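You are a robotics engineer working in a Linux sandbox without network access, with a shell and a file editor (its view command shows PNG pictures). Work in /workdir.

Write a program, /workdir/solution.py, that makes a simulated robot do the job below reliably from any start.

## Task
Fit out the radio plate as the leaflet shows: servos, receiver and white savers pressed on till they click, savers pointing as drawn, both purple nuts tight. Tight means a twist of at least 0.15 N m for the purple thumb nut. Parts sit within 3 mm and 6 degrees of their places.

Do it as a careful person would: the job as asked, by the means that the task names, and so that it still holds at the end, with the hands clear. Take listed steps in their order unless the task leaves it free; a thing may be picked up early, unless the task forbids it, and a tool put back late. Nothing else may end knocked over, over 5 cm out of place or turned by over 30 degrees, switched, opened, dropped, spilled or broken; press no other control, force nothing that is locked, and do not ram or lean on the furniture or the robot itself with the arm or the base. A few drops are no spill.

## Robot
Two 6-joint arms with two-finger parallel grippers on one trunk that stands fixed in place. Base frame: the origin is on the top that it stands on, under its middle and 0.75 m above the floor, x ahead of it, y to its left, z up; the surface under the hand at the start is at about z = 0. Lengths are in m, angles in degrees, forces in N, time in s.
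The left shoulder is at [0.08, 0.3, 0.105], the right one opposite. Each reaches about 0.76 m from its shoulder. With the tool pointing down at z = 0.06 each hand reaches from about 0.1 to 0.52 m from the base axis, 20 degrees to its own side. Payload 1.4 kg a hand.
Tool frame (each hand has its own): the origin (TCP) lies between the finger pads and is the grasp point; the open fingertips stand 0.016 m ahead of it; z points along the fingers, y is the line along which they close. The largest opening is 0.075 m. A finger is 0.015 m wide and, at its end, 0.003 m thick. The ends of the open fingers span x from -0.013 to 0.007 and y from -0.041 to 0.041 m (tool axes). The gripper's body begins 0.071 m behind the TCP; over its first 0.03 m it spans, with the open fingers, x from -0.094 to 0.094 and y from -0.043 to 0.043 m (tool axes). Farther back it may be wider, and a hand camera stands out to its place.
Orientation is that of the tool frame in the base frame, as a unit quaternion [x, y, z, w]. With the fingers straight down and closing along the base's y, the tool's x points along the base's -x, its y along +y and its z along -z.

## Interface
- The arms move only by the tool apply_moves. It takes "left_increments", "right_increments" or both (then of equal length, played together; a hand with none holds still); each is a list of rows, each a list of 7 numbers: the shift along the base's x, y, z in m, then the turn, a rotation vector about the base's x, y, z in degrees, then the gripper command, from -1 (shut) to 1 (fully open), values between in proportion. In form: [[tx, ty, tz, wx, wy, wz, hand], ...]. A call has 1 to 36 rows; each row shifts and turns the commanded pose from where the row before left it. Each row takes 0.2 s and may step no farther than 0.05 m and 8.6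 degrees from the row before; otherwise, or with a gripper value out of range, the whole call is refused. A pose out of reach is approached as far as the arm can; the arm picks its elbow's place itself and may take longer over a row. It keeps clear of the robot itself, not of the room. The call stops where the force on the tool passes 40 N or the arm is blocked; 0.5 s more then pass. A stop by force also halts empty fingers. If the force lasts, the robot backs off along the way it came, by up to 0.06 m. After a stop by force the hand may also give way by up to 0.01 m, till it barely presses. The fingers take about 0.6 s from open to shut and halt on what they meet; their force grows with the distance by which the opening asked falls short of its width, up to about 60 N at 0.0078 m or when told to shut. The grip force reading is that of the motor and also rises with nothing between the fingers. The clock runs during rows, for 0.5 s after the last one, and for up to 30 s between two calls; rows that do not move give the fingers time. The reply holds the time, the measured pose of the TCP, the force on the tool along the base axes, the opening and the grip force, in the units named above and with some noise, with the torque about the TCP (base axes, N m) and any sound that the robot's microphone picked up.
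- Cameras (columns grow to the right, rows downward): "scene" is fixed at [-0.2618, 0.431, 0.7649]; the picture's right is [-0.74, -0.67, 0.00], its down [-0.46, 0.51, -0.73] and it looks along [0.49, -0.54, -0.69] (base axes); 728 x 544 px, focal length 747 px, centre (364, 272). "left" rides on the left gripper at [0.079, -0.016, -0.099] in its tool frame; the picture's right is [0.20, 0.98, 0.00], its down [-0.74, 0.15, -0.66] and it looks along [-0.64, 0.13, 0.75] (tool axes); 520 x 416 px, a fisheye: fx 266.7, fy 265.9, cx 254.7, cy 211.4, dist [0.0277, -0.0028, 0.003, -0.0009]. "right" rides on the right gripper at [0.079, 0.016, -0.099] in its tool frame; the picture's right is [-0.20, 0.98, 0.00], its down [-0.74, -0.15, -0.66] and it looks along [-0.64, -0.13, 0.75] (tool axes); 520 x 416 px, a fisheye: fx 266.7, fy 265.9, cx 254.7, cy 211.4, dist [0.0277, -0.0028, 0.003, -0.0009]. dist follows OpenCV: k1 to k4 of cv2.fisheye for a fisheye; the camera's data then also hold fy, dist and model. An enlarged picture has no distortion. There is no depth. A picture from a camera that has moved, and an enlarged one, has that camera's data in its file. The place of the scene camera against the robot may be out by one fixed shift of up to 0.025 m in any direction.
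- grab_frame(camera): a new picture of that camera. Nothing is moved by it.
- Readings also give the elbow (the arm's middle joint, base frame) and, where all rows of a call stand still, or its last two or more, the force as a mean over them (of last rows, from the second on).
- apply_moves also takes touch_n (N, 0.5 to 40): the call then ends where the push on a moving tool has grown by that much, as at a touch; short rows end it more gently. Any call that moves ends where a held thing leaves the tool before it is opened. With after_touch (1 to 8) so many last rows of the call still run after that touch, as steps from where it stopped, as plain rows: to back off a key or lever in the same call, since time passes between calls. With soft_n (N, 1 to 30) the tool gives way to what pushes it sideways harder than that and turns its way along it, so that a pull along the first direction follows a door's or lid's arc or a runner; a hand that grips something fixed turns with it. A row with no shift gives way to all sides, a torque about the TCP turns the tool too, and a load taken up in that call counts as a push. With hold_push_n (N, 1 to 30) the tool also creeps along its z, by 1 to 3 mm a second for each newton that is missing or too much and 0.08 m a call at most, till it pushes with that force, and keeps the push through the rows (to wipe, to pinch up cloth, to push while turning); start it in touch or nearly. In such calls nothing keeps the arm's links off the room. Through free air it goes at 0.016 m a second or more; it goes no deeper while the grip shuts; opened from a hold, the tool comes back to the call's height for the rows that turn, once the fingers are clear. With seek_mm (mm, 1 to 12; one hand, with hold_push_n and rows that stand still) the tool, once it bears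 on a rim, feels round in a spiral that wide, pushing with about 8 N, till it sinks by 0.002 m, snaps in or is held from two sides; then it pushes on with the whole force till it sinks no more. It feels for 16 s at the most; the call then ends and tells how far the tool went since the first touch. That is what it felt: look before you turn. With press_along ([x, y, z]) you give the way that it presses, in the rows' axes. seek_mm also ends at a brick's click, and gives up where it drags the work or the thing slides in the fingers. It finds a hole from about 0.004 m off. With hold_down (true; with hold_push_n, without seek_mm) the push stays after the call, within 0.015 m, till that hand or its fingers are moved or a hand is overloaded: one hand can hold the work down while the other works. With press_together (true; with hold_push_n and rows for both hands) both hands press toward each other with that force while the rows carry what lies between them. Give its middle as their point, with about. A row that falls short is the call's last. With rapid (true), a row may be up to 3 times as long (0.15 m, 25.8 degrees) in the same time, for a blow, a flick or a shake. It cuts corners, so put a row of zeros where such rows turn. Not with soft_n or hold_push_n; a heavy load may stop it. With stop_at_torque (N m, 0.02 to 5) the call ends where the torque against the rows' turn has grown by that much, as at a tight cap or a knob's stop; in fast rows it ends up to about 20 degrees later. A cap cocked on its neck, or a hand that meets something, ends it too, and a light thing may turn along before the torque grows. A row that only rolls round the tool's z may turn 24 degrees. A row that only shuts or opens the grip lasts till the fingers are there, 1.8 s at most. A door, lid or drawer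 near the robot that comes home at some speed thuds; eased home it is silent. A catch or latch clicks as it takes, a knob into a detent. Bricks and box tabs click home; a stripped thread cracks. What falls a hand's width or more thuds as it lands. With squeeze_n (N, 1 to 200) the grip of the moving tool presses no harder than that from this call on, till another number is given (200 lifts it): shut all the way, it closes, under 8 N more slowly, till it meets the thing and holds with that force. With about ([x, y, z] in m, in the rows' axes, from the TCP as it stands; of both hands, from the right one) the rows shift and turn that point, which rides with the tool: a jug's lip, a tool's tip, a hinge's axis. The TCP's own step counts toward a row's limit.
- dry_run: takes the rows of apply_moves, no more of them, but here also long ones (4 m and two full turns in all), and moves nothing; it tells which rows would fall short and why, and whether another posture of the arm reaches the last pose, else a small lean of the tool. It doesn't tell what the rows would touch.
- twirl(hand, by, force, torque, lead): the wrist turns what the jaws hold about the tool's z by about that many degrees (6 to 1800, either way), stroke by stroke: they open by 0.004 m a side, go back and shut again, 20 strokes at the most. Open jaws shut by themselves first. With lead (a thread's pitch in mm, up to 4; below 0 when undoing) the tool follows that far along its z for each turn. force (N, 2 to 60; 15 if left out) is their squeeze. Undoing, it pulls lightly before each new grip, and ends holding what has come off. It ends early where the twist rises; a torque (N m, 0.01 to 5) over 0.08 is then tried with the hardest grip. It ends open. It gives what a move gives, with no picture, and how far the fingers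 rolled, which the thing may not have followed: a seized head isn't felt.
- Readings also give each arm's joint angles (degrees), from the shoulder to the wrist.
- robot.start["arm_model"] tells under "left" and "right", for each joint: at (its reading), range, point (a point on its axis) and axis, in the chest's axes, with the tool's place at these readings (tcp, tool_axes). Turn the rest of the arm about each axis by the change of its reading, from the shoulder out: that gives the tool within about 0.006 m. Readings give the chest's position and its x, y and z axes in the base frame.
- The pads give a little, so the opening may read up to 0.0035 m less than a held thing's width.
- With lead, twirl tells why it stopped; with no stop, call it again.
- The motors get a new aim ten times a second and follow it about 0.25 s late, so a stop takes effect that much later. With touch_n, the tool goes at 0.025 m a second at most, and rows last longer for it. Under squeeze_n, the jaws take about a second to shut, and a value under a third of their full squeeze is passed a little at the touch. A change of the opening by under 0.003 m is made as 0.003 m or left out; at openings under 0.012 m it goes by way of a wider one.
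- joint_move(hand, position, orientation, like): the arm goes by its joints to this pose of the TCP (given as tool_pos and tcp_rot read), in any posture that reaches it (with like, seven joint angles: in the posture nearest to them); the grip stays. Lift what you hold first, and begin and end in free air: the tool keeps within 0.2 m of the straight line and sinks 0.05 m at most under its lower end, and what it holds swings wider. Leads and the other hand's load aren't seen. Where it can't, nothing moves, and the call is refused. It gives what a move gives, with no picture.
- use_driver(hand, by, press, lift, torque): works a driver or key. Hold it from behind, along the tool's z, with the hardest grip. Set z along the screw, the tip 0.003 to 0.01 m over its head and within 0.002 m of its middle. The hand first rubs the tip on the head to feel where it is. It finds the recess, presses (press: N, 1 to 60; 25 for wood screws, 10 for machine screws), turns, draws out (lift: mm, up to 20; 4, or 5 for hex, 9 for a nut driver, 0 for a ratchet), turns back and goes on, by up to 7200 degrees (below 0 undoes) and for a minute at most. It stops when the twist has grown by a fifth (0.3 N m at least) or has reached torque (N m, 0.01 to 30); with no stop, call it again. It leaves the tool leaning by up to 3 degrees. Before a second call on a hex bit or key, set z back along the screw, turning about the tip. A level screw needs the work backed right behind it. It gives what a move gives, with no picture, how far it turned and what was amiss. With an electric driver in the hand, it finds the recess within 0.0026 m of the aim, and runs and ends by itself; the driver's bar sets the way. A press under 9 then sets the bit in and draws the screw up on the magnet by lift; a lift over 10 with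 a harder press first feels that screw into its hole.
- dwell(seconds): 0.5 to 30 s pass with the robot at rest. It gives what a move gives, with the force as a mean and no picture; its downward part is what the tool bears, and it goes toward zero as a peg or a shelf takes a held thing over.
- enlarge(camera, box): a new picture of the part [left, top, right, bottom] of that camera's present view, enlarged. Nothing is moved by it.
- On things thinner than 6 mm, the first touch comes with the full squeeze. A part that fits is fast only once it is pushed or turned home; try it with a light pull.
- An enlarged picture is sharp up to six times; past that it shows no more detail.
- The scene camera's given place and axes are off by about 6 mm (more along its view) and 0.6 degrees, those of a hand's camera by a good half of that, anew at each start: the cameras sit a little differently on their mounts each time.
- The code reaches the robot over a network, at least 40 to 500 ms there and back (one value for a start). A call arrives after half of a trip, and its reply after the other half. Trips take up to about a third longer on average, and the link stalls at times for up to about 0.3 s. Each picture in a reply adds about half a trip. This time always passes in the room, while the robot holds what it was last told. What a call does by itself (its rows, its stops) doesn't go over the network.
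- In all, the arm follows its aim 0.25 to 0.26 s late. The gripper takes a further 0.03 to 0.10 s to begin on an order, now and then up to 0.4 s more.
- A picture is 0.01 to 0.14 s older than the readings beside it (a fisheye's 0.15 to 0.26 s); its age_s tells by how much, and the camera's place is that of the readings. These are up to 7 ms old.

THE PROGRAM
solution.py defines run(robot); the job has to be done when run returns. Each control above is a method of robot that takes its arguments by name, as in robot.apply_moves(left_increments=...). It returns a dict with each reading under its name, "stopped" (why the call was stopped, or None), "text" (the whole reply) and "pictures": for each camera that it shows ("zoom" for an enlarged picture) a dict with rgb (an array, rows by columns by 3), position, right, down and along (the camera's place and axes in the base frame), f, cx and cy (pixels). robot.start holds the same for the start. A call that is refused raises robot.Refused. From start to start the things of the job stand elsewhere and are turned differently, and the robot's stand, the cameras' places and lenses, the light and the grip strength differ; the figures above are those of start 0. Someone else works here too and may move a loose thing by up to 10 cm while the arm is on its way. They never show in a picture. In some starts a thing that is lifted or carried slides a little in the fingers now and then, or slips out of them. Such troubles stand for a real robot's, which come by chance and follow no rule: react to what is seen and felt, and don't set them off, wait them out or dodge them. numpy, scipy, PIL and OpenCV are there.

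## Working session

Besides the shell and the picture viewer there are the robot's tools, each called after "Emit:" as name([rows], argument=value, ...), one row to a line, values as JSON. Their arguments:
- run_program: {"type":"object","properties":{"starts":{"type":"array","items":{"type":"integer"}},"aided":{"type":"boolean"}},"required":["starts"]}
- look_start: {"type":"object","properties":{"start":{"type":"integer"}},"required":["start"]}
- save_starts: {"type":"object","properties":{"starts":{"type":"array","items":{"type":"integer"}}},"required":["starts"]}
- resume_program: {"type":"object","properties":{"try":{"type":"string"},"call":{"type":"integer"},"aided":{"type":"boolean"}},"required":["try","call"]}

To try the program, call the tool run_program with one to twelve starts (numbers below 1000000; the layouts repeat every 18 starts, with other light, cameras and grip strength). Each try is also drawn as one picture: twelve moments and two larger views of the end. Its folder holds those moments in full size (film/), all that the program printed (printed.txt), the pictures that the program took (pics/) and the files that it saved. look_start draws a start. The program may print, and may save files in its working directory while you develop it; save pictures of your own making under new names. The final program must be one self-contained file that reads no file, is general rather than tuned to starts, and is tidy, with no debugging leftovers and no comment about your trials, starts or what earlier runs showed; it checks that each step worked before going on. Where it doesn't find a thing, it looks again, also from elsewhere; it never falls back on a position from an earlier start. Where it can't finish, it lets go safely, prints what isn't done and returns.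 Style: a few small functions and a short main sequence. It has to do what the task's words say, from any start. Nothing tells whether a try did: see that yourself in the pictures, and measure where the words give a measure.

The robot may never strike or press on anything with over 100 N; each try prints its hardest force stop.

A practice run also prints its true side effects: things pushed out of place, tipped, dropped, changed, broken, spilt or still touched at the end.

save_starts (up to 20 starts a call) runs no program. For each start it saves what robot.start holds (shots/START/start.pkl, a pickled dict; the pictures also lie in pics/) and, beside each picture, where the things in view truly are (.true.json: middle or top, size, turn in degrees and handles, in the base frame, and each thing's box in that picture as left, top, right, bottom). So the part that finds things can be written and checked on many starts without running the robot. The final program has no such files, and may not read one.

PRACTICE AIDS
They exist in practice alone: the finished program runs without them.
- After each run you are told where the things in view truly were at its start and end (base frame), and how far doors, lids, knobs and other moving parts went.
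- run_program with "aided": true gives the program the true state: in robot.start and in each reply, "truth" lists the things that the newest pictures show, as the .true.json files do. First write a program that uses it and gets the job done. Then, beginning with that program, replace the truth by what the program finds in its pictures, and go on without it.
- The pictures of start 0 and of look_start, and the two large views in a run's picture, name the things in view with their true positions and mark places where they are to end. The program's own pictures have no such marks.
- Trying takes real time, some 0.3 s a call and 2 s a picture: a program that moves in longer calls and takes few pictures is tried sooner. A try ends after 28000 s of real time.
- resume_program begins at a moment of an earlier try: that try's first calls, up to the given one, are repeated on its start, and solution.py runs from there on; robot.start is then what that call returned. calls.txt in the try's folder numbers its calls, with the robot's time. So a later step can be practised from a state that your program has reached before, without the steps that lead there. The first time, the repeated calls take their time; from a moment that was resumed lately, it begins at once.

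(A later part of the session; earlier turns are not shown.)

```bash
cd /workdir && cat src/f_parts.py
```

```text
# ---------------------------------------------------------------- the parts and how they can be held

UPRIGHT = np.eye(4)
ON_ITS_SIDE = [pose((-way * 19 * MM, 0, 10 * MM), turn(way * np.pi / 2 * Y)) for way in (1, -1)]


class Grasp:
    """A pose of the tool in a part's frame. The fingertips straddle `point` and stay `floor` above the table."""

    def __init__(self, rest, point, heading, tilt, width, floor):
        axes = turn(heading * DEG * Z) @ turn(tilt * DEG * Y) @ DOWN
        tip = np.r_[put(rest, np.array(point) * MM)[:2], (floor + 6 * abs(np.sin(tilt * DEG))) * MM]
        self.pose = inv(rest) @ pose(tip - axes @ [-MM, 0, FINGERTIP], axes)
        self.rest, self.tilt, self.width = rest, tilt, width * MM
        self.opening = min(self.width + 16 * MM, FULL_OPENING)


def grasps(rest, point, headings, width, floor, tilts=(0, -12, 12, -24, 24)):
    return [Grasp(rest, point, heading, tilt, width, floor) for heading in headings for tilt in tilts]


class Part:
    """`symmetry` counts the turns at which it looks the same; `entry` is how far it goes down into its place."""

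    def __init__(self, name, shape, holds, symmetry, entry, rests=(), pushes=(6,)):
        self.name, self.shape, self.grasps, self.symmetry = name, shape, holds, symmetry
        self.entry, self.rests, self.pushes = entry * MM, [UPRIGHT, *rests], pushes
        self.colour, self.pose, self.place = name.split()[0], None, None

    def twins(self, T):
        return [T @ flat(0, 0, 2 * np.pi * k / self.symmetry) for k in range(self.symmetry)]

    def lyings(self, spot):
        """The ways in which it may lie with its middle over a spot on the table."""
        return [flat(*spot[:2], yaw * DEG) @ pose(-put(rest, self.shape.middle) * [1, 1, 0]) @ rest
                for rest in self.rests for yaw in range(0, 360 // self.symmetry, 12)]

    @property
    def middle(self):
        return put(self.pose, self.shape.middle)

    def rest_of(self, T):
        return max(self.rests, key=lambda rest: rest[2, :3] @ T[2, :3])

    def levelled(self, T):
        """The nearest pose in which the part lies level."""
        M = T[:3, :3] @ self.rest_of(T)[:3, :3].T
        axes = turn(np.arctan2(M[1, 0] - M[0, 1], M[0, 0] + M[1, 1]) * Z) @ self.rest_of(T)[:3, :3]
        return pose(put(T, self.shape.middle) - axes @ self.shape.middle, axes)


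def servo(colour):
    holds = grasps(UPRIGHT, (0, 2, 0), (90, 270), 20, 28.5)
    for rest in ON_ITS_SIDE:
        holds += grasps(rest, (0, 0, 27.1), (0, 180), 54, 2.5, (0, -15, 15, -30, 30, -40, 40, -45, 45))
    return Part(colour + " servo", servo_shape(), holds, 1, 26, ON_ITS_SIDE, (20, 25, 30))


def receiver():
    holds = grasps(UPRIGHT, (0, 0, 0), (90, 270), 26, 9.5) + grasps(UPRIGHT, (0, 0, 0), (0, 180), 36, 9.5)
    return Part("green receiver", receiver_shape(), holds, 1, 6, (), (16, 20, 25, 30))


def battery():
    return Part("orange battery", battery_shape(), grasps(UPRIGHT, (0, 0, 0), (90, 270), 29, 12), 2, 9)


def bar():
    return Part("yellow bar", bar_shape(), grasps(UPRIGHT, (0, 0, 0), (90, 270), 18, 1.5), 2, 17.5)


def nut():
    return Part("purple nut", nut_shape(), grasps(UPRIGHT, (0, 0, 0), range(0, 360, 30), 24, 5), 12, 9.5)


def saver():
    return Part("white saver", saver_shape(), grasps(UPRIGHT, (0, 0, 0), range(0, 360, 30), 15, 4.5), 1, 5.5, (), (16, 20, 25, 30))


def in_plate(x, y, z):
    return pose(np.array([x, y, z]) * MM)


# ---------------------------------------------------------------- choosing grasps

REGRASP_COST = 10.0


def stance_cost(arm, T, grasp, obstacles, lift):
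    """What speaks against holding the tool at T and `lift` above it; infinite if that cannot be done."""
    low = arm.reaches(T) if T[2, 2] < -0.6 else None
    high = None if low is None else arm.reaches(raised(T, lift))
    if high is None:
        return np.inf
    depth, risk = obstacles.risk(arm.side, low, hand_points(grasp.opening))
    slack = np.minimum([low, high] - JOINT_RANGE[:, 0], JOINT_RANGE[:, 1] - [low, high]).min(0)
    return np.inf if depth > 0 else risk + (1 - slack / (15 * DEG)).clip(0).sum() * 3 + (1 + T[2, 2]) * 5


def leaning(arm, T, angle):
    """The tool pose leaned about the fingertips so that the arm need not stretch as far."""
    tip = put(T, FINGERTIP * Z)
    return turned(T, angle * unit(np.cross(tip - ARM_BASE[arm.side], Z)), tip)


def free_spots(obstacles, count=7):
    """Roomy places on the table, some way apart."""
    spots = np.array(list(product(np.arange(0.16, 0.42, 0.02), np.arange(-0.5, 0.2, 0.02), [0])))
    room, chosen = obstacles.room[cells(spots)], []
    for spot in spots[np.argsort(-room)][np.sort(-room) < -0.04]:
        if all(norm(spot - other) > 0.07 for other in chosen):
            chosen.append(spot)
    return chosen[:count]


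def plan(arms, part, goal, obstacles):
    """The first move of the best way to the goal, with stops on the table to turn the part or change hands.

    Gives the arm, the grasp, the lean at picking, and where to take the part (None for the goal)."""
    holds = list(product(arms, part.grasps))
    leans = np.array([0, 5, 10]) * DEG
    picks = np.array([[stance_cost(arm, leaning(arm, part.pose @ grasp.pose, lean), grasp, obstacles, 0.03) + lean / DEG * 2
                       if grasp.rest is part.rest_of(part.pose) else np.inf for lean in leans] for arm, grasp in holds])
    endings = np.array([min(stance_cost(arm, T @ grasp.pose, grasp, obstacles, part.entry + 0.015) for T in part.twins(goal))
                        if grasp.rest is UPRIGHT and grasp.tilt == 0 else np.inf for arm, grasp in holds])
    onward, stops = endings, [None] * len(holds)
    if (picks.min(1) + endings).min() > REGRASP_COST:
        rests = [UPRIGHT] + [rest for rest in part.rests[1:] if rest is part.rest_of(part.pose)]
        places = [flat(*spot[:2], yaw * DEG) @ rest for spot in free_spots(obstacles) for rest in rests
                  for yaw in range(0, 360 // part.symmetry, 15)]
        there = np.array([[stance_cost(arm, T @ grasp.pose, grasp, obstacles, 0.03) for arm, grasp in holds] for T in places])
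        made_for = np.array([[grasp.rest is part.rest_of(T) for _, grasp in holds] for T in places])
        for _ in range(3 if places else 0):
            by_stop = there + np.where(made_for, there + onward, np.inf).min(1)[:, None] + REGRASP_COST
            onward = np.minimum(endings, by_stop.min(0))
            stops = [None if end <= cost else places[k] for end, cost, k in zip(endings, by_stop.min(0), by_stop.argmin(0))]
    best = np.argmin(picks.min(1) + onward)
    if not np.isfinite(picks[best].min() + onward[best]):
        raise Setback("no way to take it to its place")
    return *holds[best], leans[picks[best].argmin()], stops[best]
```

```bash
cd /workdir && cat src/g_bench.py
```

```text
# ---------------------------------------------------------------- the bench: what is known, and how to look

ON_TABLE, IN_HAND = trust((6, 6, 3), (0.8, 0.8, 8)), trust((4, 0.5, 4), (1.5, 6, 1.5))
IN_FRONT = (np.abs(GRID[..., 0] - 0.25) < 0.17) & (np.abs(GRID[..., 1]) < 0.35)
LOOKOUTS = ((0.38, 0.08), (0.38, 0.3), (0.14, 0.1), (0.3, -0.04), (0.25, 0.45))  # ahead, and out to the arm's side


class Bench:
    """The arms, the plate and the parts. The joints' offsets and the plate's pose are estimated together."""

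    def __init__(self, robot, parts):
        self.parts, self.scene, self.arms = parts, SceneCamera(robot), [Arm(robot, "right"), Arm(robot, "left")]
        self.state, self.doubt = np.zeros(15), np.diag(np.full(15, 2.5 * DEG) ** 2)
        self.bare = np.zeros(GRID_SIZE, bool)
        self.random = np.random.default_rng(0)

    @property
    def plate(self):
        return flat(*self.state[12:])

    def things(self, without=None):
        return [(PLATE, self.plate)] + [(part.shape, part.pose if part.place is None else self.plate @ part.place)
                                        for part in self.parts if part is not without and part.pose is not None]

    def obstacles(self, without=None):
        return Obstacles(self.things(without), self.bare)

    def travel(self, arm, T):
        """Takes the tool to a pose through free air, after the other arm has made way."""
        self.park(self.arms[1 - self.arms.index(arm)])
        goal, points, part = arm.reaches(T, margin=DEG), hand_points(arm.opening), None
        if goal is None:
            raise Setback("out of reach")
        if arm.carry:
            part = arm.carry.part
            points = np.vstack([hand_points(round(arm.width, 3)), put(arm.carry.held, part.shape.hull)])
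        arm.parked = False
        if not arm.follow(route(arm, goal, self.obstacles(part), points)):
            raise Setback("a move was cut short")

    def park(self, arm):
        if not arm.parked:
            arm.parked = arm.follow(route(arm, arm.home + arm.offsets, self.obstacles(), hand_points(arm.opening)))

    def vantage(self, arm, target, distance, roll=None):
        """A safe tool pose from which the hand's camera sees the target ahead of the fingers."""
        obstacles, choices = self.obstacles(), []
        for _ in range(500):
            tilt, ahead = np.r_[self.random.normal(0, 22 * DEG, 2), 0], self.random.uniform(0.09, 0.36)
            axes = turn(tilt) @ turn(self.random.uniform(0, 2 * np.pi) * Z) @ DOWN
            T = pose(target - axes @ [0.01, 0, ahead], axes)
            q = arm.reaches(T, margin=8 * DEG)
            if q is not None and T[2, 3] > 0.12:
                depth, risk = obstacles.risk(arm.side, q, hand_points(FULL_OPENING))
                wish = abs(q[5] - (arm.joints[5] if roll is None else roll)) / (25 * DEG) + abs(ahead - distance) / 0.04
                choices.append((wish + norm(tilt) / (20 * DEG) + 5 * risk + 1e3 * (depth > -0.03), T))
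        if not choices:
            raise Setback("no place to look from")
        return min(choices, key=lambda choice: choice[0])[1]

    def find_plate(self):
        """Finds the plate with the scene camera; gives its pose as that camera has it."""
        view, prior = self.scene.picture(), trust(15, (1, 1, 8))
        match = max((recognise(PLATE, [flat(x, y, yaw * DEG) for yaw in range(0, 360, 10)], view, 0.085, prior, finalists=3)
                     for x, y in product((0.12, 0.27, 0.42), np.arange(-0.4, 0.4, 0.15))),
                    key=lambda match: match.score * min(match.support, 250))
        view = self.scene.zoom(put(match.pose, PLATE.hull), 0.015)
        match = recognise(PLATE, [match.pose], view, 0.005, prior)
        if match.score < 0.45:
            raise Setback("the plate is not to be seen")
        self.state[12:] = *match.pose[:2, 3], np.arctan2(*match.pose[1::-1, 0])
        self.doubt[12:], self.doubt[:, 12:] = 0, 0
        self.doubt[12:, 12:] = np.diag([0.015, 0.015, 0.7 * DEG]) ** 2
        return match.pose

    def learn(self, arm, plate_seen):
        """Kalman update from the plate as the arm has just seen it."""
        joints = slice(6 * self.arms.index(arm), 6 * self.arms.index(arm) + 6)
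        reading, tool_on_plate = arm.joints - arm.offsets, inv(plate_seen) @ arm.tool

        def error(x):
            return gap(tool_at(arm.side, reading + x[joints]), flat(*x[12:]) @ tool_on_plate)

        x, noise = self.state, np.linalg.inv(trust(0.7, 0.25))
        for k in range(4):
            J = np.array([(error(x + 1e-6 * e) - error(x)) / 1e-6 for e in np.eye(15)]).T
            if k == 0 and arm.calibrated:
                shifted = error(x) @ np.linalg.solve(J @ self.doubt @ J.T + noise, error(x)) > 60
                self.doubt[12:, 12:] += np.diag([1, 1, 10]) ** 2 * (0.02 if shifted else 0.0003) ** 2
            gain = self.doubt @ J.T @ np.linalg.inv(J @ self.doubt @ J.T + noise)
            x = self.state - gain @ (error(x) + J @ (self.state - x))
        self.state, self.doubt, arm.offsets = x, self.doubt - gain @ J @ self.doubt, x[joints]
        return arm.tool @ inv(tool_on_plate)

    def see_plate(self, arm, reach=0.008, screens=(), near=None):
        """The plate's pose as this arm's camera has it; `near` is the place on it that matters."""
        deck = np.c_[rectangle(0, 0, 96, 44), np.full(4, DECK)] * MM
        if near is not None:
            deck[:, 0] = deck[:, 0].clip(*np.clip(near[0, 3], -0.04, 0.04) + [-0.056, 0.056])
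        view = arm.zoom(put(self.plate, deck), reach)
        screens = [*arm.screens, *screens, *(thing for thing in self.things()[1:] if thing[1][2, 3] > 0.012)]
        rough = reach > 0.015
        guesses = [raised(self.plate, z) @ flat(0, 0, yaw * DEG) for yaw in (0, -4, 4, -8, 8)[:1 + 4 * rough]
                   for z in (0, -0.012, 0.012)[:1 + 2 * rough]]
        match = recognise(PLATE, guesses, view, reach, trust(15, 4) if rough else trust(4, 1), screens)
        if match.score < 0.5 or match.support < 60:
            raise Setback("the plate is not where it was")
        return self.learn(arm, match.pose)

    def calibrate(self, arm):
        """Looks at the plate from several sides to learn the joints' offsets. The first joint's then stays as it is."""
        if arm.calibrated:
            return
        arm.find_mount()
        for roll, distance, reach in ((0, 0.2, 0.08), (-45, 0.16, 0.04), (-90, 0.12, 0.02), (10, 0.12, 0.02),
                                      (50, 0.2, 0.02), (90, 0.12, 0.02)):
            self.travel(arm, self.vantage(arm, put(self.plate, DECK * MM * Z), distance, roll * DEG))
            self.see_plate(arm, reach)
        swing = self.doubt[6 * self.arms.index(arm)]
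        self.doubt = self.doubt - np.outer(swing, swing) / swing[6 * self.arms.index(arm)]
        arm.calibrated = True

    def map_table(self, view):
        """Adds the table that shows in a picture to the map of what is bare; gives its pixels."""
        known = self.bare if self.bare.any() else IN_FRONT
        wood = wood_in(view, GRID[known])
        seen = view.sample(wood, GRID, False) & (norm((GRID - view.eye)[..., :2]) < 2 * view.eye[2])
        seen = cv2.morphologyEx(seen.astype(np.uint8), cv2.MORPH_OPEN, disc(6 * MM))
        labels = cv2.connectedComponents(seen)[1]
        self.bare |= np.isin(labels, labels[known & (seen > 0)])
        self.bare |= cv2.dilate(height_map(self.things()), disc(8 * MM)) > 0
        return wood

    def survey(self, camera):
        """Forgets parts whose places show empty, and looks for those that are missing."""
        view = camera.picture()
        wood = self.map_table(view)
        for part in self.parts:
            if part.place is None and not any(arm.carry and arm.carry.part is part for arm in self.arms):
                spots = patches(view, wood, part.colour, part.shape)
                if part.pose is not None and view.sample(wood, part.middle, False):
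                    if all(norm(spot - part.middle) > 0.025 for spot in spots):
                        part.pose = None
                if part.pose is None:
                    self.identify(camera, part, spots)

    def identify(self, camera, part, spots):
        """Takes a closer look at the spots where nothing is known to be, for the one that has the part's shape."""
        taken, best = height_map(self.things()) > 0, 0.5
        for spot in [spot for spot in spots if not taken[cells(spot[None])]][:4]:
            view = camera.zoom([spot], np.ptp(part.shape.hull, axis=0).max() / 2 + 0.02)
            match = recognise(part.shape, part.lyings(spot), view, 0.012, ON_TABLE, camera.screens, finalists=8)
            say('identify', part.name, spot / MM, '%.2f/%d' % (match.score, match.support))
            if match.score > best:
                part.pose, best = part.levelled(match.pose), match.score
            if best > 0.65:
                return

    def search(self, parts):
        """Looks about, with one camera after the other, till these parts are found."""
        self.survey(self.scene)
        for arm, (ahead, out) in product(self.arms, LOOKOUTS):
            if all(part.pose is not None for part in parts):
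                return
            self.look_out(arm, [ahead, out * np.sign(ARM_BASE[arm.side][1]), 0])
            self.survey(self.scene)

    def look_out(self, arm, target):
        self.calibrate(arm)
        self.travel(arm, self.vantage(arm, np.array(target), 0.22))
        self.survey(arm)

    def get_ready(self):
        """Finds the plate, ties the right arm and the scene camera to it, and finds the parts."""
        arm, scene_on_plate = self.arms[0], inv(self.find_plate()) @ self.scene.pose
        self.scene.pose = self.plate @ scene_on_plate
        self.map_table(self.scene.picture())
        self.calibrate(arm)
        self.scene.pose = self.plate @ scene_on_plate
        self.bare[:] = False
        self.survey(self.scene)
        for ahead, out in LOOKOUTS[:3]:
            self.look_out(arm, [ahead, -out, 0])
        self.search(self.parts)

    def see_loose(self, arm, part, reach=0.02):
        """Measures a part on the table from close by."""
        view, before = arm.zoom(put(part.pose, part.shape.hull), reach), part.pose
        guesses = [turned(before, yaw * DEG * Z, part.middle) for yaw in (0, -8, 8)]
        match = recognise(part.shape, guesses, view, reach, ON_TABLE, arm.screens)
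        other = recognise(part.shape, part.lyings(part.middle), view, reach, ON_TABLE, arm.screens, finalists=8)
        say('loose', part.name, '%.2f %.2f' % (match.score, other.score), gap(match.pose, other.pose) / U)
        match = other if other.score > match.score + 0.03 else match
        part.pose = part.levelled(match.pose) if match.score > 0.45 else None
        if part.pose is None or norm(gap(before, part.pose)[3:]) > 20 * DEG:
            raise Setback("it does not lie as it did")

    def see_held(self, arm, part, held):
        """The part's pose in the tool's frame."""
        view = arm.zoom(put(arm.tool @ held, part.shape.hull), 6 * MM)
        view.pose = arm.mount
        screens = [(fingers_shape(arm.width), np.eye(4)), (PLATE, inv(arm.tool) @ self.plate)]
        match = recognise(part.shape, [held], view, 3 * MM, IN_HAND, screens, held)
        if match.score < 0.6:
            guesses = [turned(raised(held, z * MM), pitch * DEG * Y, 10 * MM * Z) for z in (-5, 0, 5) for pitch in range(-30, 31, 6)]
            match = max(match, recognise(part.shape, guesses, view, 8 * MM, IN_HAND, screens, held), key=lambda m: m.score)
        if match.score < 0.4:
            raise Setback("it is not in the fingers as it should be")
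        return match.pose
```

```bash
cd /workdir && cat src/i_carry.py src/j_nuts.py src/k_main.py
```

```text
# ---------------------------------------------------------------- picking and placing

AIMS = np.vstack([np.zeros((4, 2)), circle(0, 0, 0.8, 4), circle(0, 0, 1.5, 6)]) * MM


class Carry:
    """A part that an arm has picked up; `held` is its pose in the tool's frame."""

    def __init__(self, bench, part, arm, grasp, lean):
        self.bench, self.part, self.arm, self.grasp = bench, part, arm, grasp
        bench.calibrate(arm)
        arm.opening = grasp.opening
        bench.travel(arm, raised(leaning(arm, part.pose @ grasp.pose, lean), 0.03))
        bench.see_loose(arm, part)
        T = leaning(arm, part.pose @ grasp.pose, lean)
        arm.land(raised(T, 0.014), 1.2 * MM)
        arm.glide(T, 3 * MM)
        arm.grip(0)
        if abs(arm.width - grasp.width + MM) > 3 * MM:
            raise Setback("the grasp missed")
        arm.carry, self.held = self, inv(T) @ part.pose
        arm.glide(raised(arm.tool, 0.03))
        self.held = bench.see_held(arm, part, self.held)

    def let_go(self, room):
        self.arm.carry = None
        self.arm.grip(self.arm.width + room)
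        self.arm.glide(raised(self.arm.tool, 0.033))

    def set_down(self, T):
        arm = self.arm
        self.bench.travel(arm, raised(T, 0.03) @ inv(self.held))
        self.held = self.bench.see_held(arm, self.part, self.held)
        arm.land(raised(T, 0.005) @ inv(self.held), 3 * MM)
        arm.glide(raised(T, -0.002) @ inv(self.held), 2 * MM)
        arm.relax()
        self.part.pose = T
        self.let_go(0.016)

    def offset(self, place):
        """Looks how the part stands against a place on the plate."""
        arm, shape = self.arm, self.part.shape
        self.held = self.bench.see_held(arm, self.part, self.held)
        self.plate = self.bench.see_plate(arm, screens=[(shape, arm.tool @ self.held)], near=place)
        return gap(place, inv(self.plate) @ arm.tool @ self.held)

    def line_up(self, place, aim):
        """Holds the part just over the mouth of its place."""
        for attempt in range(4):
            self.arm.land(self.plate @ pose((*aim, self.part.entry + 0.003)) @ place @ inv(self.held), 0.6 * MM)
            off = self.offset(place)
            if norm(off[:2] - aim) < (0.8 + 0.15 * attempt) * MM and norm(off[3:]) < 2 * DEG:
                break
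        return off[2]

    def enter(self, place):
        """Feeds the part into the mouth of its place, lifting it and trying again if it catches."""
        arm, entry = self.arm, self.part.entry
        self.bench.travel(arm, raised(self.bench.plate @ place, entry + 0.012) @ inv(self.held))
        self.offset(place)
        for aim in AIMS:
            height = self.line_up(place, aim)
            arm.glide(raised(arm.tool, entry - height - 0.006), 1.5 * MM)
            height = self.offset(place)[2]
            if height < entry - min(0.003, entry / 3):
                return height
            arm.glide(raised(arm.tool, entry + 0.004 - height), 2 * MM)
        raise Setback("it does not go in")


def fetch(bench, part, place):
    """Gets the part into a hand that can put it in its place."""
    for _ in range(5):
        bench.search([part])
        if part.pose is None:
            raise Setback("it is not to be found")
        *choice, stop = plan(bench.arms, part, bench.plate @ place, bench.obstacles(part))
        say('PLAN', part.name, choice[0].side, choice[1].tilt, choice[2] / DEG, None if stop is None else stop[:3, 3] / MM)
        carry = Carry(bench, part, *choice)
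        if stop is None:
            return carry
        carry.set_down(stop)
    raise Setback("no good hold on it")


def fit(bench, part, place):
    """Puts a part in its place and presses it home."""
    carry = fetch(bench, part, place)
    arm, snaps, obstacles = carry.arm, carry.arm.snaps, bench.obstacles(part)
    place = min(part.twins(place), key=lambda twin: stance_cost(
        arm, bench.plate @ twin @ inv(carry.held), carry.grasp, obstacles, part.entry + 0.012))
    height = carry.enter(place)
    arm.glide(raised(arm.tool, -height - 0.002), 3 * MM)
    for force in part.pushes:
        if arm.snaps == snaps:
            arm.press(force)
    if arm.snaps == snaps and (len(part.pushes) > 1 or norm(carry.offset(place)[:3]) > 3 * MM):
        raise Setback("it does not go home")
    part.place = place
    carry.let_go(0.008)


# ---------------------------------------------------------------- the nuts

TWIST_LOOSE, TWIST_TIGHT, NOTCH = 0.18, 0.38, 3 * DEG


def stroke_for(bench, arm, nut, place, held):
    """The longest run of places, a notch apart, through which the arm can turn a nut clockwise."""
    obstacles, longest, run, roll = bench.obstacles(nut), [], [], -np.inf
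    for angle in np.arange(0, 600 * DEG, NOTCH):
        T = bench.plate @ raised(place, 1.5 * MM) @ flat(0, 0, -angle) @ inv(held)
        roll, last_roll = joints_for(arm.side, T)[5], roll
        free = abs(roll) < 100 * DEG and stance_cost(arm, T, nut.grasps[0], obstacles, 0.022) < 4
        run = (run if roll > last_roll else []) + [place @ flat(0, 0, -angle)] if free else []
        longest = max(longest, run, key=len)
    return longest


def wind(arm, poses):
    """Turns the tool through the poses: briskly, but notch by notch while it feels a twist.

    Gives the angle turned, and whether the nut came tight."""
    path, k, easy, stiff, hard = [joints_for(arm.side, T) for T in poses], 1, 0, 0, 0
    while k < len(path) and hard < 2 and stiff < 12:
        if easy < 3:
            arm.follow([path[k]])
            twist = arm.reply[arm.side + "_moment"][2]
            say('twist', k, twist)
            easy, stiff = (easy + 1, 0) if twist < TWIST_LOOSE else (0, stiff + 1)
            k, hard = k + 1, hard + 1 if twist > TWIST_TIGHT else 0
        else:
            arm.follow(path[k:k + 4] + path[k + 4:-1:2] + path[-1:], stop_at_torque=0.25)
            k, easy = max(k + 1, np.abs(np.array(path)[:, 5] - arm.joints[5]).argmin() + 2), 0
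    arm.relax()
    return k * NOTCH, hard == 2


def start_nut(bench, nut, place):
    """Sets a nut on its stud and gives it a first turn."""
    carry = fetch(bench, nut, place)
    stroke = stroke_for(bench, carry.arm, nut, place, carry.held)
    if not stroke:
        raise Setback("no room to turn it")
    height = carry.enter(stroke[0])
    nut.place = place
    nut.turned, _ = wind(carry.arm, [raised(carry.plate @ T, height - 0.002) @ inv(carry.held) for T in stroke])
    carry.let_go(0.016)


def turn_nut(bench, nut):
    """One stroke on a nut that is on its stud; tells whether it came tight."""
    grasp = nut.grasps[0]
    strokes = {arm: stroke_for(bench, arm, nut, nut.place, inv(grasp.pose)) for arm in bench.arms}
    arm = max(bench.arms, key=lambda arm: len(strokes[arm]) * (3 - 2 * arm.parked))
    if not strokes[arm]:
        raise Setback("no room to turn it")
    bench.calibrate(arm)
    arm.opening = grasp.opening
    bench.travel(arm, raised(bench.plate @ strokes[arm][0] @ grasp.pose, 0.022))
    plate = bench.see_plate(arm, near=nut.place)
    poses = [raised(plate @ place @ grasp.pose, 1.5 * MM) for place in strokes[arm]]
    arm.land(poses[0], 1 * MM, 3)
    arm.grip(0)
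    if abs(arm.width - grasp.width + MM) > 3 * MM:
        raise Setback("the grasp missed")
    angle, tight = wind(arm, poses)
    nut.turned += angle
    say('NUT', nut.place[1, 3], round(nut.turned / DEG), tight)
    arm.grip(grasp.opening)
    arm.glide(raised(arm.tool, 0.022))
    return tight


def tighten(bench, nuts):
    """Runs the nuts down by turns, since the bar would tip on the battery, and tries each once more at the end."""
    for _ in range(2):
        loose = list(nuts)
        while loose:
            nut = min(loose, key=lambda nut: nut.turned)
            if nut.turned > 10 * 2 * np.pi:
                raise Setback("a nut does not come tight")
            if turn_nut(bench, nut):
                loose.remove(nut)


# ---------------------------------------------------------------- the job

def free_hands(bench):
    """Puts down what is held, or opens where nothing is, and lifts the hand clear."""
    for arm in bench.arms:
        carry = arm.carry
        if carry and arm.width > 4 * MM and carry.part.place is None:
            arm.glide(raised(arm.tool, 0.03))
            obstacles = bench.obstacles(carry.part)
            places = [T for spot in free_spots(obstacles) for T in carry.part.lyings(spot)]
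            carry.set_down(min(places, key=lambda T: stance_cost(arm, T @ inv(carry.held), carry.grasp, obstacles, 0.03)))
        elif not arm.parked:
            if carry and carry.part.place is None:
                carry.part.pose = None
            arm.carry = None
            arm.grip(max(arm.opening, arm.width + 0.012))
            arm.glide(raised(arm.tool, 0.03))


def attempt(bench, step, *arguments):
    for tries_left in range(7, -1, -1):
        try:
            return step(bench, *arguments)
        except Setback as setback:
            say('SETBACK', setback)
            free_hands(bench)
            if not tries_left:
                raise
            if "plate" in str(setback):
                bench.find_plate()


def run(robot):
    parts = [servo("blue"), servo("red"), receiver(), battery(), bar(), nut(), nut(), saver(), saver()]
    steering, throttle, radio, pack, clamp, *nuts, first_saver, second_saver = parts
    steps = [("finding the plate and the parts", Bench.get_ready),
             ("the steering servo", fit, steering, in_plate(-74, 0, 16)),
             ("the speed servo", fit, throttle, in_plate(-30, 0, 16)),
             ("the receiver", fit, radio, in_plate(14, 0, 43.5)),
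             ("the battery", fit, pack, in_plate(66, 0, 43.5)),
             ("the battery bar", fit, clamp, in_plate(66, 0, 72.5)),
             ("the first nut", start_nut, nuts[0], in_plate(66, 35, 80.5)),
             ("the second nut", start_nut, nuts[1], in_plate(66, -35, 80.5)),
             ("tightening the nuts", tighten, nuts),
             ("the steering saver", fit, first_saver, in_plate(-74, -10, 56)),
             ("the speed saver", fit, second_saver, in_plate(-30, -10, 56))]
    bench = Bench(robot, parts)
    try:
        while steps:
            attempt(bench, *steps[0][1:])
            steps.pop(0)
        print("The radio plate is fitted out.")
    except (Setback, robot.Refused) as trouble:
        print(f"Not done ({trouble}): {', '.join(name for name, *_ in steps)}.")
    for arm in bench.arms:
        bench.park(arm)
```

```bash
cd /workdir; cat harness.py; cat tmp/sum.sh tmp/show.sh; cat tmp/js.py; cat mont.py
```

```text
import pickle,os,time,numpy as np
class Log:
    """Proxy that records every call (without the pixels) in log.pkl."""
    def __init__(s,robot):
        s._r=robot; s.start=robot.start; s.Refused=robot.Refused; s.n=0; s.f=open('log.pkl','wb'); s._w('start',{},robot.start)
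    def _w(s,name,k,r):
        r=dict(r); r['pictures']={c:{a:b for a,b in p.items() if a!='rgb'} for c,p in r.get('pictures',{}).items()}
        pickle.dump((s.n,name,k,r),s.f); s.f.flush()
    def note(s,tag,**k):
        pickle.dump((s.n,'note:'+tag,k,{}),s.f); s.f.flush()
    def __getattr__(s,name):
        def call(**k):
            r=getattr(s._r,name)(**k); s.n+=1; s._w(name,k,r); return r
        return call
def load(d):
    out=[]
    with open(d+'/log.pkl','rb') as f:
        while True:
            try: out.append(pickle.load(f))
            except EOFError: return out
def pics(d):
    """call number -> picture dict with rgb, for calls that took a picture"""
    from PIL import Image
    import glob
    files=sorted(f for f in glob.glob(d+'/pics/*.png') if not os.path.basename(f).startswith('000_'))
    L=[e for e in load(d) if e[1] in('enlarge','grab_frame')]
    out={}
    for e,f in zip(L,files):
        p=dict(next(iter(e[3]['pictures'].values()))); p['file']=f; p['camera']=e[2]['camera']; out[e[0]]=p
    return out
def rgb(p):
    from PIL import Image
    p=dict(p); p['rgb']=np.array(Image.open(p['file']).convert('RGB')); return p
# short digest of runs: tmp/sum.sh 031
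for d in /workdir/runs/$1_start*; do echo "== $(basename $d): $(grep -c . $d/log.txt) lines, last step $(grep STEP $d/log.txt | tail -1)"; grep -E "SETBACK|Traceback|Error|>>" $d/log.txt | grep -v -E "heard: snap$|torque grew" | sed 's/; the commanded pose.*//; s/apply_moves//' | cut -c1-${2:-170} | head -${3:-12}; done
grep -v see_ /workdir/runs/$1/log.txt | sed -e 's/purple th//g; s/yellow ba//; s/radio pla//; s/the commanded pose.*//' | awk '/twist/{printf "%s:%s ",$3,$4; next}{print}' | cut -c1-${2:-420}
from sol import *; from harness import load; import sys
np.set_printoptions(precision=2,suppress=True,linewidth=200,sign=' ',floatmode='fixed')
def trace(run,side='right'):
    L=load('runs/'+run); P=lambda r:pose(r[side+'_tool_pos'],Rotation.from_quat(r[side+'_tcp_rot']).as_matrix()); aim=P(L[0][3]); out=[]
    for n,name,k,r in L[1:]:
        if name=='joint_move' and k['hand']==side: aim=pose(k['position'],Rotation.from_quat(k['orientation']).as_matrix()); out.append((n,[joints_for(side,aim)],joints_for(side,P(r)),r))
        if name=='apply_moves' and side+'_increments' in k:
            C=[]
            for row in k[side+'_increments']: aim=nudge(aim,np.r_[row[:3],np.array(row[3:6])*DEG]); C.append(joints_for(side,aim))
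            out.append((n,C,joints_for(side,P(r)),r))
    return out
if __name__=='__main__':
    T=trace(sys.argv[1])
    for (n0,C0,q0,_),(n,C,q,r) in zip(T,T[1:]):
        if int(sys.argv[2])<=n<=int(sys.argv[3]): print(n,len(C),'dcmd',(C[-1]-C0[-1])/DEG,'dq',(q-q0)/DEG,'lead',(C[-1]-q)/DEG)
import sys
from PIL import Image, ImageDraw
def mont(files,out,cols=2,scale=1.0,label=True):
    ims=[Image.open(f).convert('RGB') for f in files]
    ims=[i.resize((int(i.width*scale),int(i.height*scale)),Image.LANCZOS) for i in ims]
    w=max(i.width for i in ims);h=max(i.height for i in ims)
    rows=(len(ims)+cols-1)//cols
    M=Image.new('RGB',(w*cols,h*rows))
    for k,i in enumerate(ims):
        M.paste(i,((k%cols)*w,(k//cols)*h))
        if label:
            ImageDraw.Draw(M).text(((k%cols)*w+3,(k//cols)*h+3),'/'.join(files[k].split('/')[-3:]).replace('/pics','').replace('.png',''),fill=(255,0,255))
    M.save(out)
if __name__=='__main__':
    mont(sys.argv[4:],sys.argv[1],int(sys.argv[2]),float(sys.argv[3]))
```

View /workdir/start0/pics/000_scene.png

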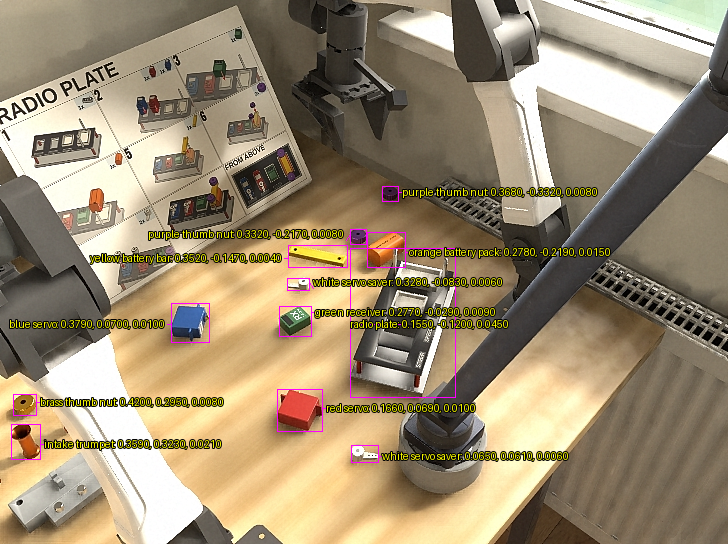

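View /workdir/tmp/maps.png

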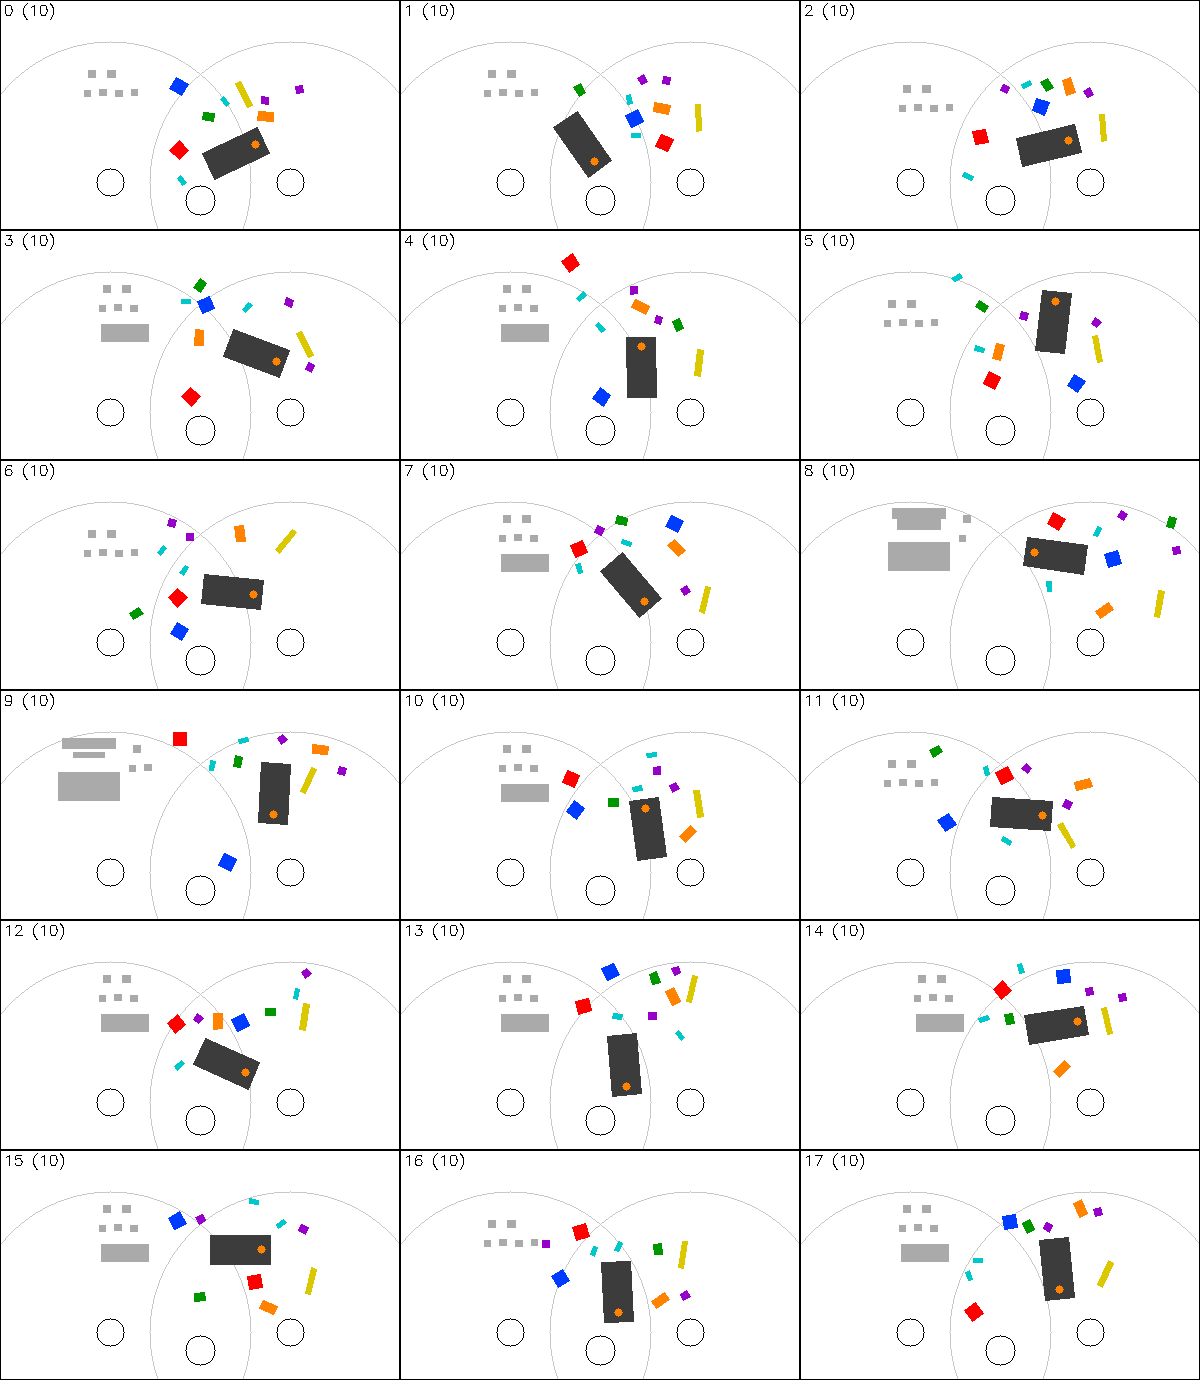

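```bash
cd /workdir && ls runs/031_start23/film runs/031_start18/film; python3 mont.py tmp/m.png 2 1 runs/031_start23/film/04_62s.png runs/031_start23/film/05_74s.png runs/031_start18/film/05_345s.png runs/031_start18/film/04*.png; tmp/show.sh 031_start23 | head -60
```

```text
runs/031_start18/film:
00_0s.png
01_44s.png
02_92s.png
03_165s.png
04_239s.png
05_345s.png
06_507s.png
07_597s.png
08_737s.png
09_918s.png
10_1199s.png
11_1432s.png

runs/031_start23/film:
00_0s.png
01_11s.png
02_33s.png
03_48s.png
04_62s.png
05_74s.png
06_98s.png
07_121s.png
08_146s.png
09_158s.png
10_180s.png
11_196s.png
[0] STEP 1 t 0.0
[2] find_plate score 0.68/490 [ 380.  -167.4   -6.7] 7.3s
[9] find_mount score 0.67/755 [-0.8 -2.7  2.6  0.2 -0.2  0.1] 6.7s
[23] identify blue servo [ 153.7 -252.5   10. ] 0.78/283
[23] identify score 0.78/283 blue servo 1.0s
[24] identify red servo [166.9  22.9  10. ] 0.70/398
[24] identify score 0.70/398 red servo 1.1s
[25] identify green receiver [412.6  59.7  10. ] 0.83/250
[25] identify score 0.83/250 green receiver 0.9s
[26] identify orange battery [260.5   2.6  10. ] 0.53/183
[27] identify orange battery [366.9 323.9  10. ] 0.25/118
[27] identify score 0.53/183 orange battery 1.5s
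[28] identify r [ 265.7 -320.8   10. ] 0.73/268
[28] identify score 0.73/268 r 0.7s
[29] identify purple nut [382.5 -81.   10. ] 0.81/177
[29] identify score 0.81/177 purple nut 0.7s
[30] identify purple nut [ 356.8 -322.3   10. ] 0.87/177
[30] identify score 0.87/177 purple nut 0.7s
[31] identify white saver [269.4  70.6  10. ] 0.72/232
[31] identify score 0.72/232 white saver 0.8s
[32] identify white saver [ 475.  -283.7   10. ] 0.25/220
[32] identify score 0.25/220 white saver 0.9s
[35] identify white saver [ 493.9 -303.    10. ] 0.20/230
[36] identify white saver [ 128.  -258.8   10. ] 0.18/223
[36] identify score 0.20/230 white saver 2.3s
[41] identify white saver [486.1 -11.3  10. ] 0.30/231
[41] identify score 0.30/231 white saver 1.3s
[46] identify white saver [ 474.2 -282.7   10. ] 0.25/220
[46] identify score 0.25/220 white saver 1.2s
[50] identify white saver [ 474.9 -283.4   10. ] 0.26/201
[50] identify score 0.26/201 white saver 1.1s
[53] identify white saver [261.5  67.7  10. ] 0.82/232
[53] identify score 0.82/232 white saver 1.3s
[54] CHECKPOINT 1
[54] FOUND blue servo [ 0.1 -1.4 -2.2] yaw 68
[54] FOUND red servo [ 0.5 -1.3 -3.3] yaw 69
[54] FOUND green receiver [ 1.5 -1.8 -3.3] yaw 0
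[54] FOUND orange battery [-1.2 -0.1 -0.3] yaw 0
[54] FOUND r [-0.5 -2.  -1.7] yaw -179
[54] FOUND purple nut [-0.4 -0.4 -0.1] yaw 39
[54] FOUND purple nut [-0.8 -1.2 -1.3] yaw -126
[54] FOUND white saver [-0.9  0.8  0.6] yaw 0
[54] FOUND white saver [-6.1  0.3 -0.6] yaw 0
[54] STEP 2 t 61.0
[55] PLAN blue servo right 40 0.0 [ 160. -120.    0.]
[56]   >> apply_moves the right forearm leant on something, up to 11 N
[57] loose blue servo 0.80 0.79 [-0.  -0.   0.  -0.   0.1  0. ]
[58]   >> apply_moves the right forearm leant on something, up to 13 N
[59]   >> apply_moves the right forearm leant on something, up to 14 N
[60]   >> apply_moves the right forearm leant on something, up to 13 N
[61]   >> apply_moves the right forearm leant on something, up to 13 N
[71] PLAN blue servo right 0 0.0 None
[73] loose blue servo 0.78 0.78 [ 0. -0. -0. -0. -0. -0.]
[81] OFF blue ser [-0.7  1.9 38.1 -0.7  0.2  0.3] F [0.0, 0.9, 1.7]
[85] OFF blue ser [ 3.  -1.4 29.2 -0.1 -0.3 -0. ] F [0.3, -1.4, 1.8]
[88] OFF blue ser [ 0.6  1.1 27.7 -0.3  0.5 -0. ] F [1.0, -0.9, 1.0]
[91] OFF blue ser [ 1.   0.5 29.2  0.1 -0.1  0. ] F [-0.1, -0.2, 1.1]
[94] OFF blue ser [ 0.1 -0.7 19.8 -1.2 -0.  -0.2] F [0.9, 0.0, 1.5]
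[95] press 20
[96]   >> apply_moves heard: snap
```

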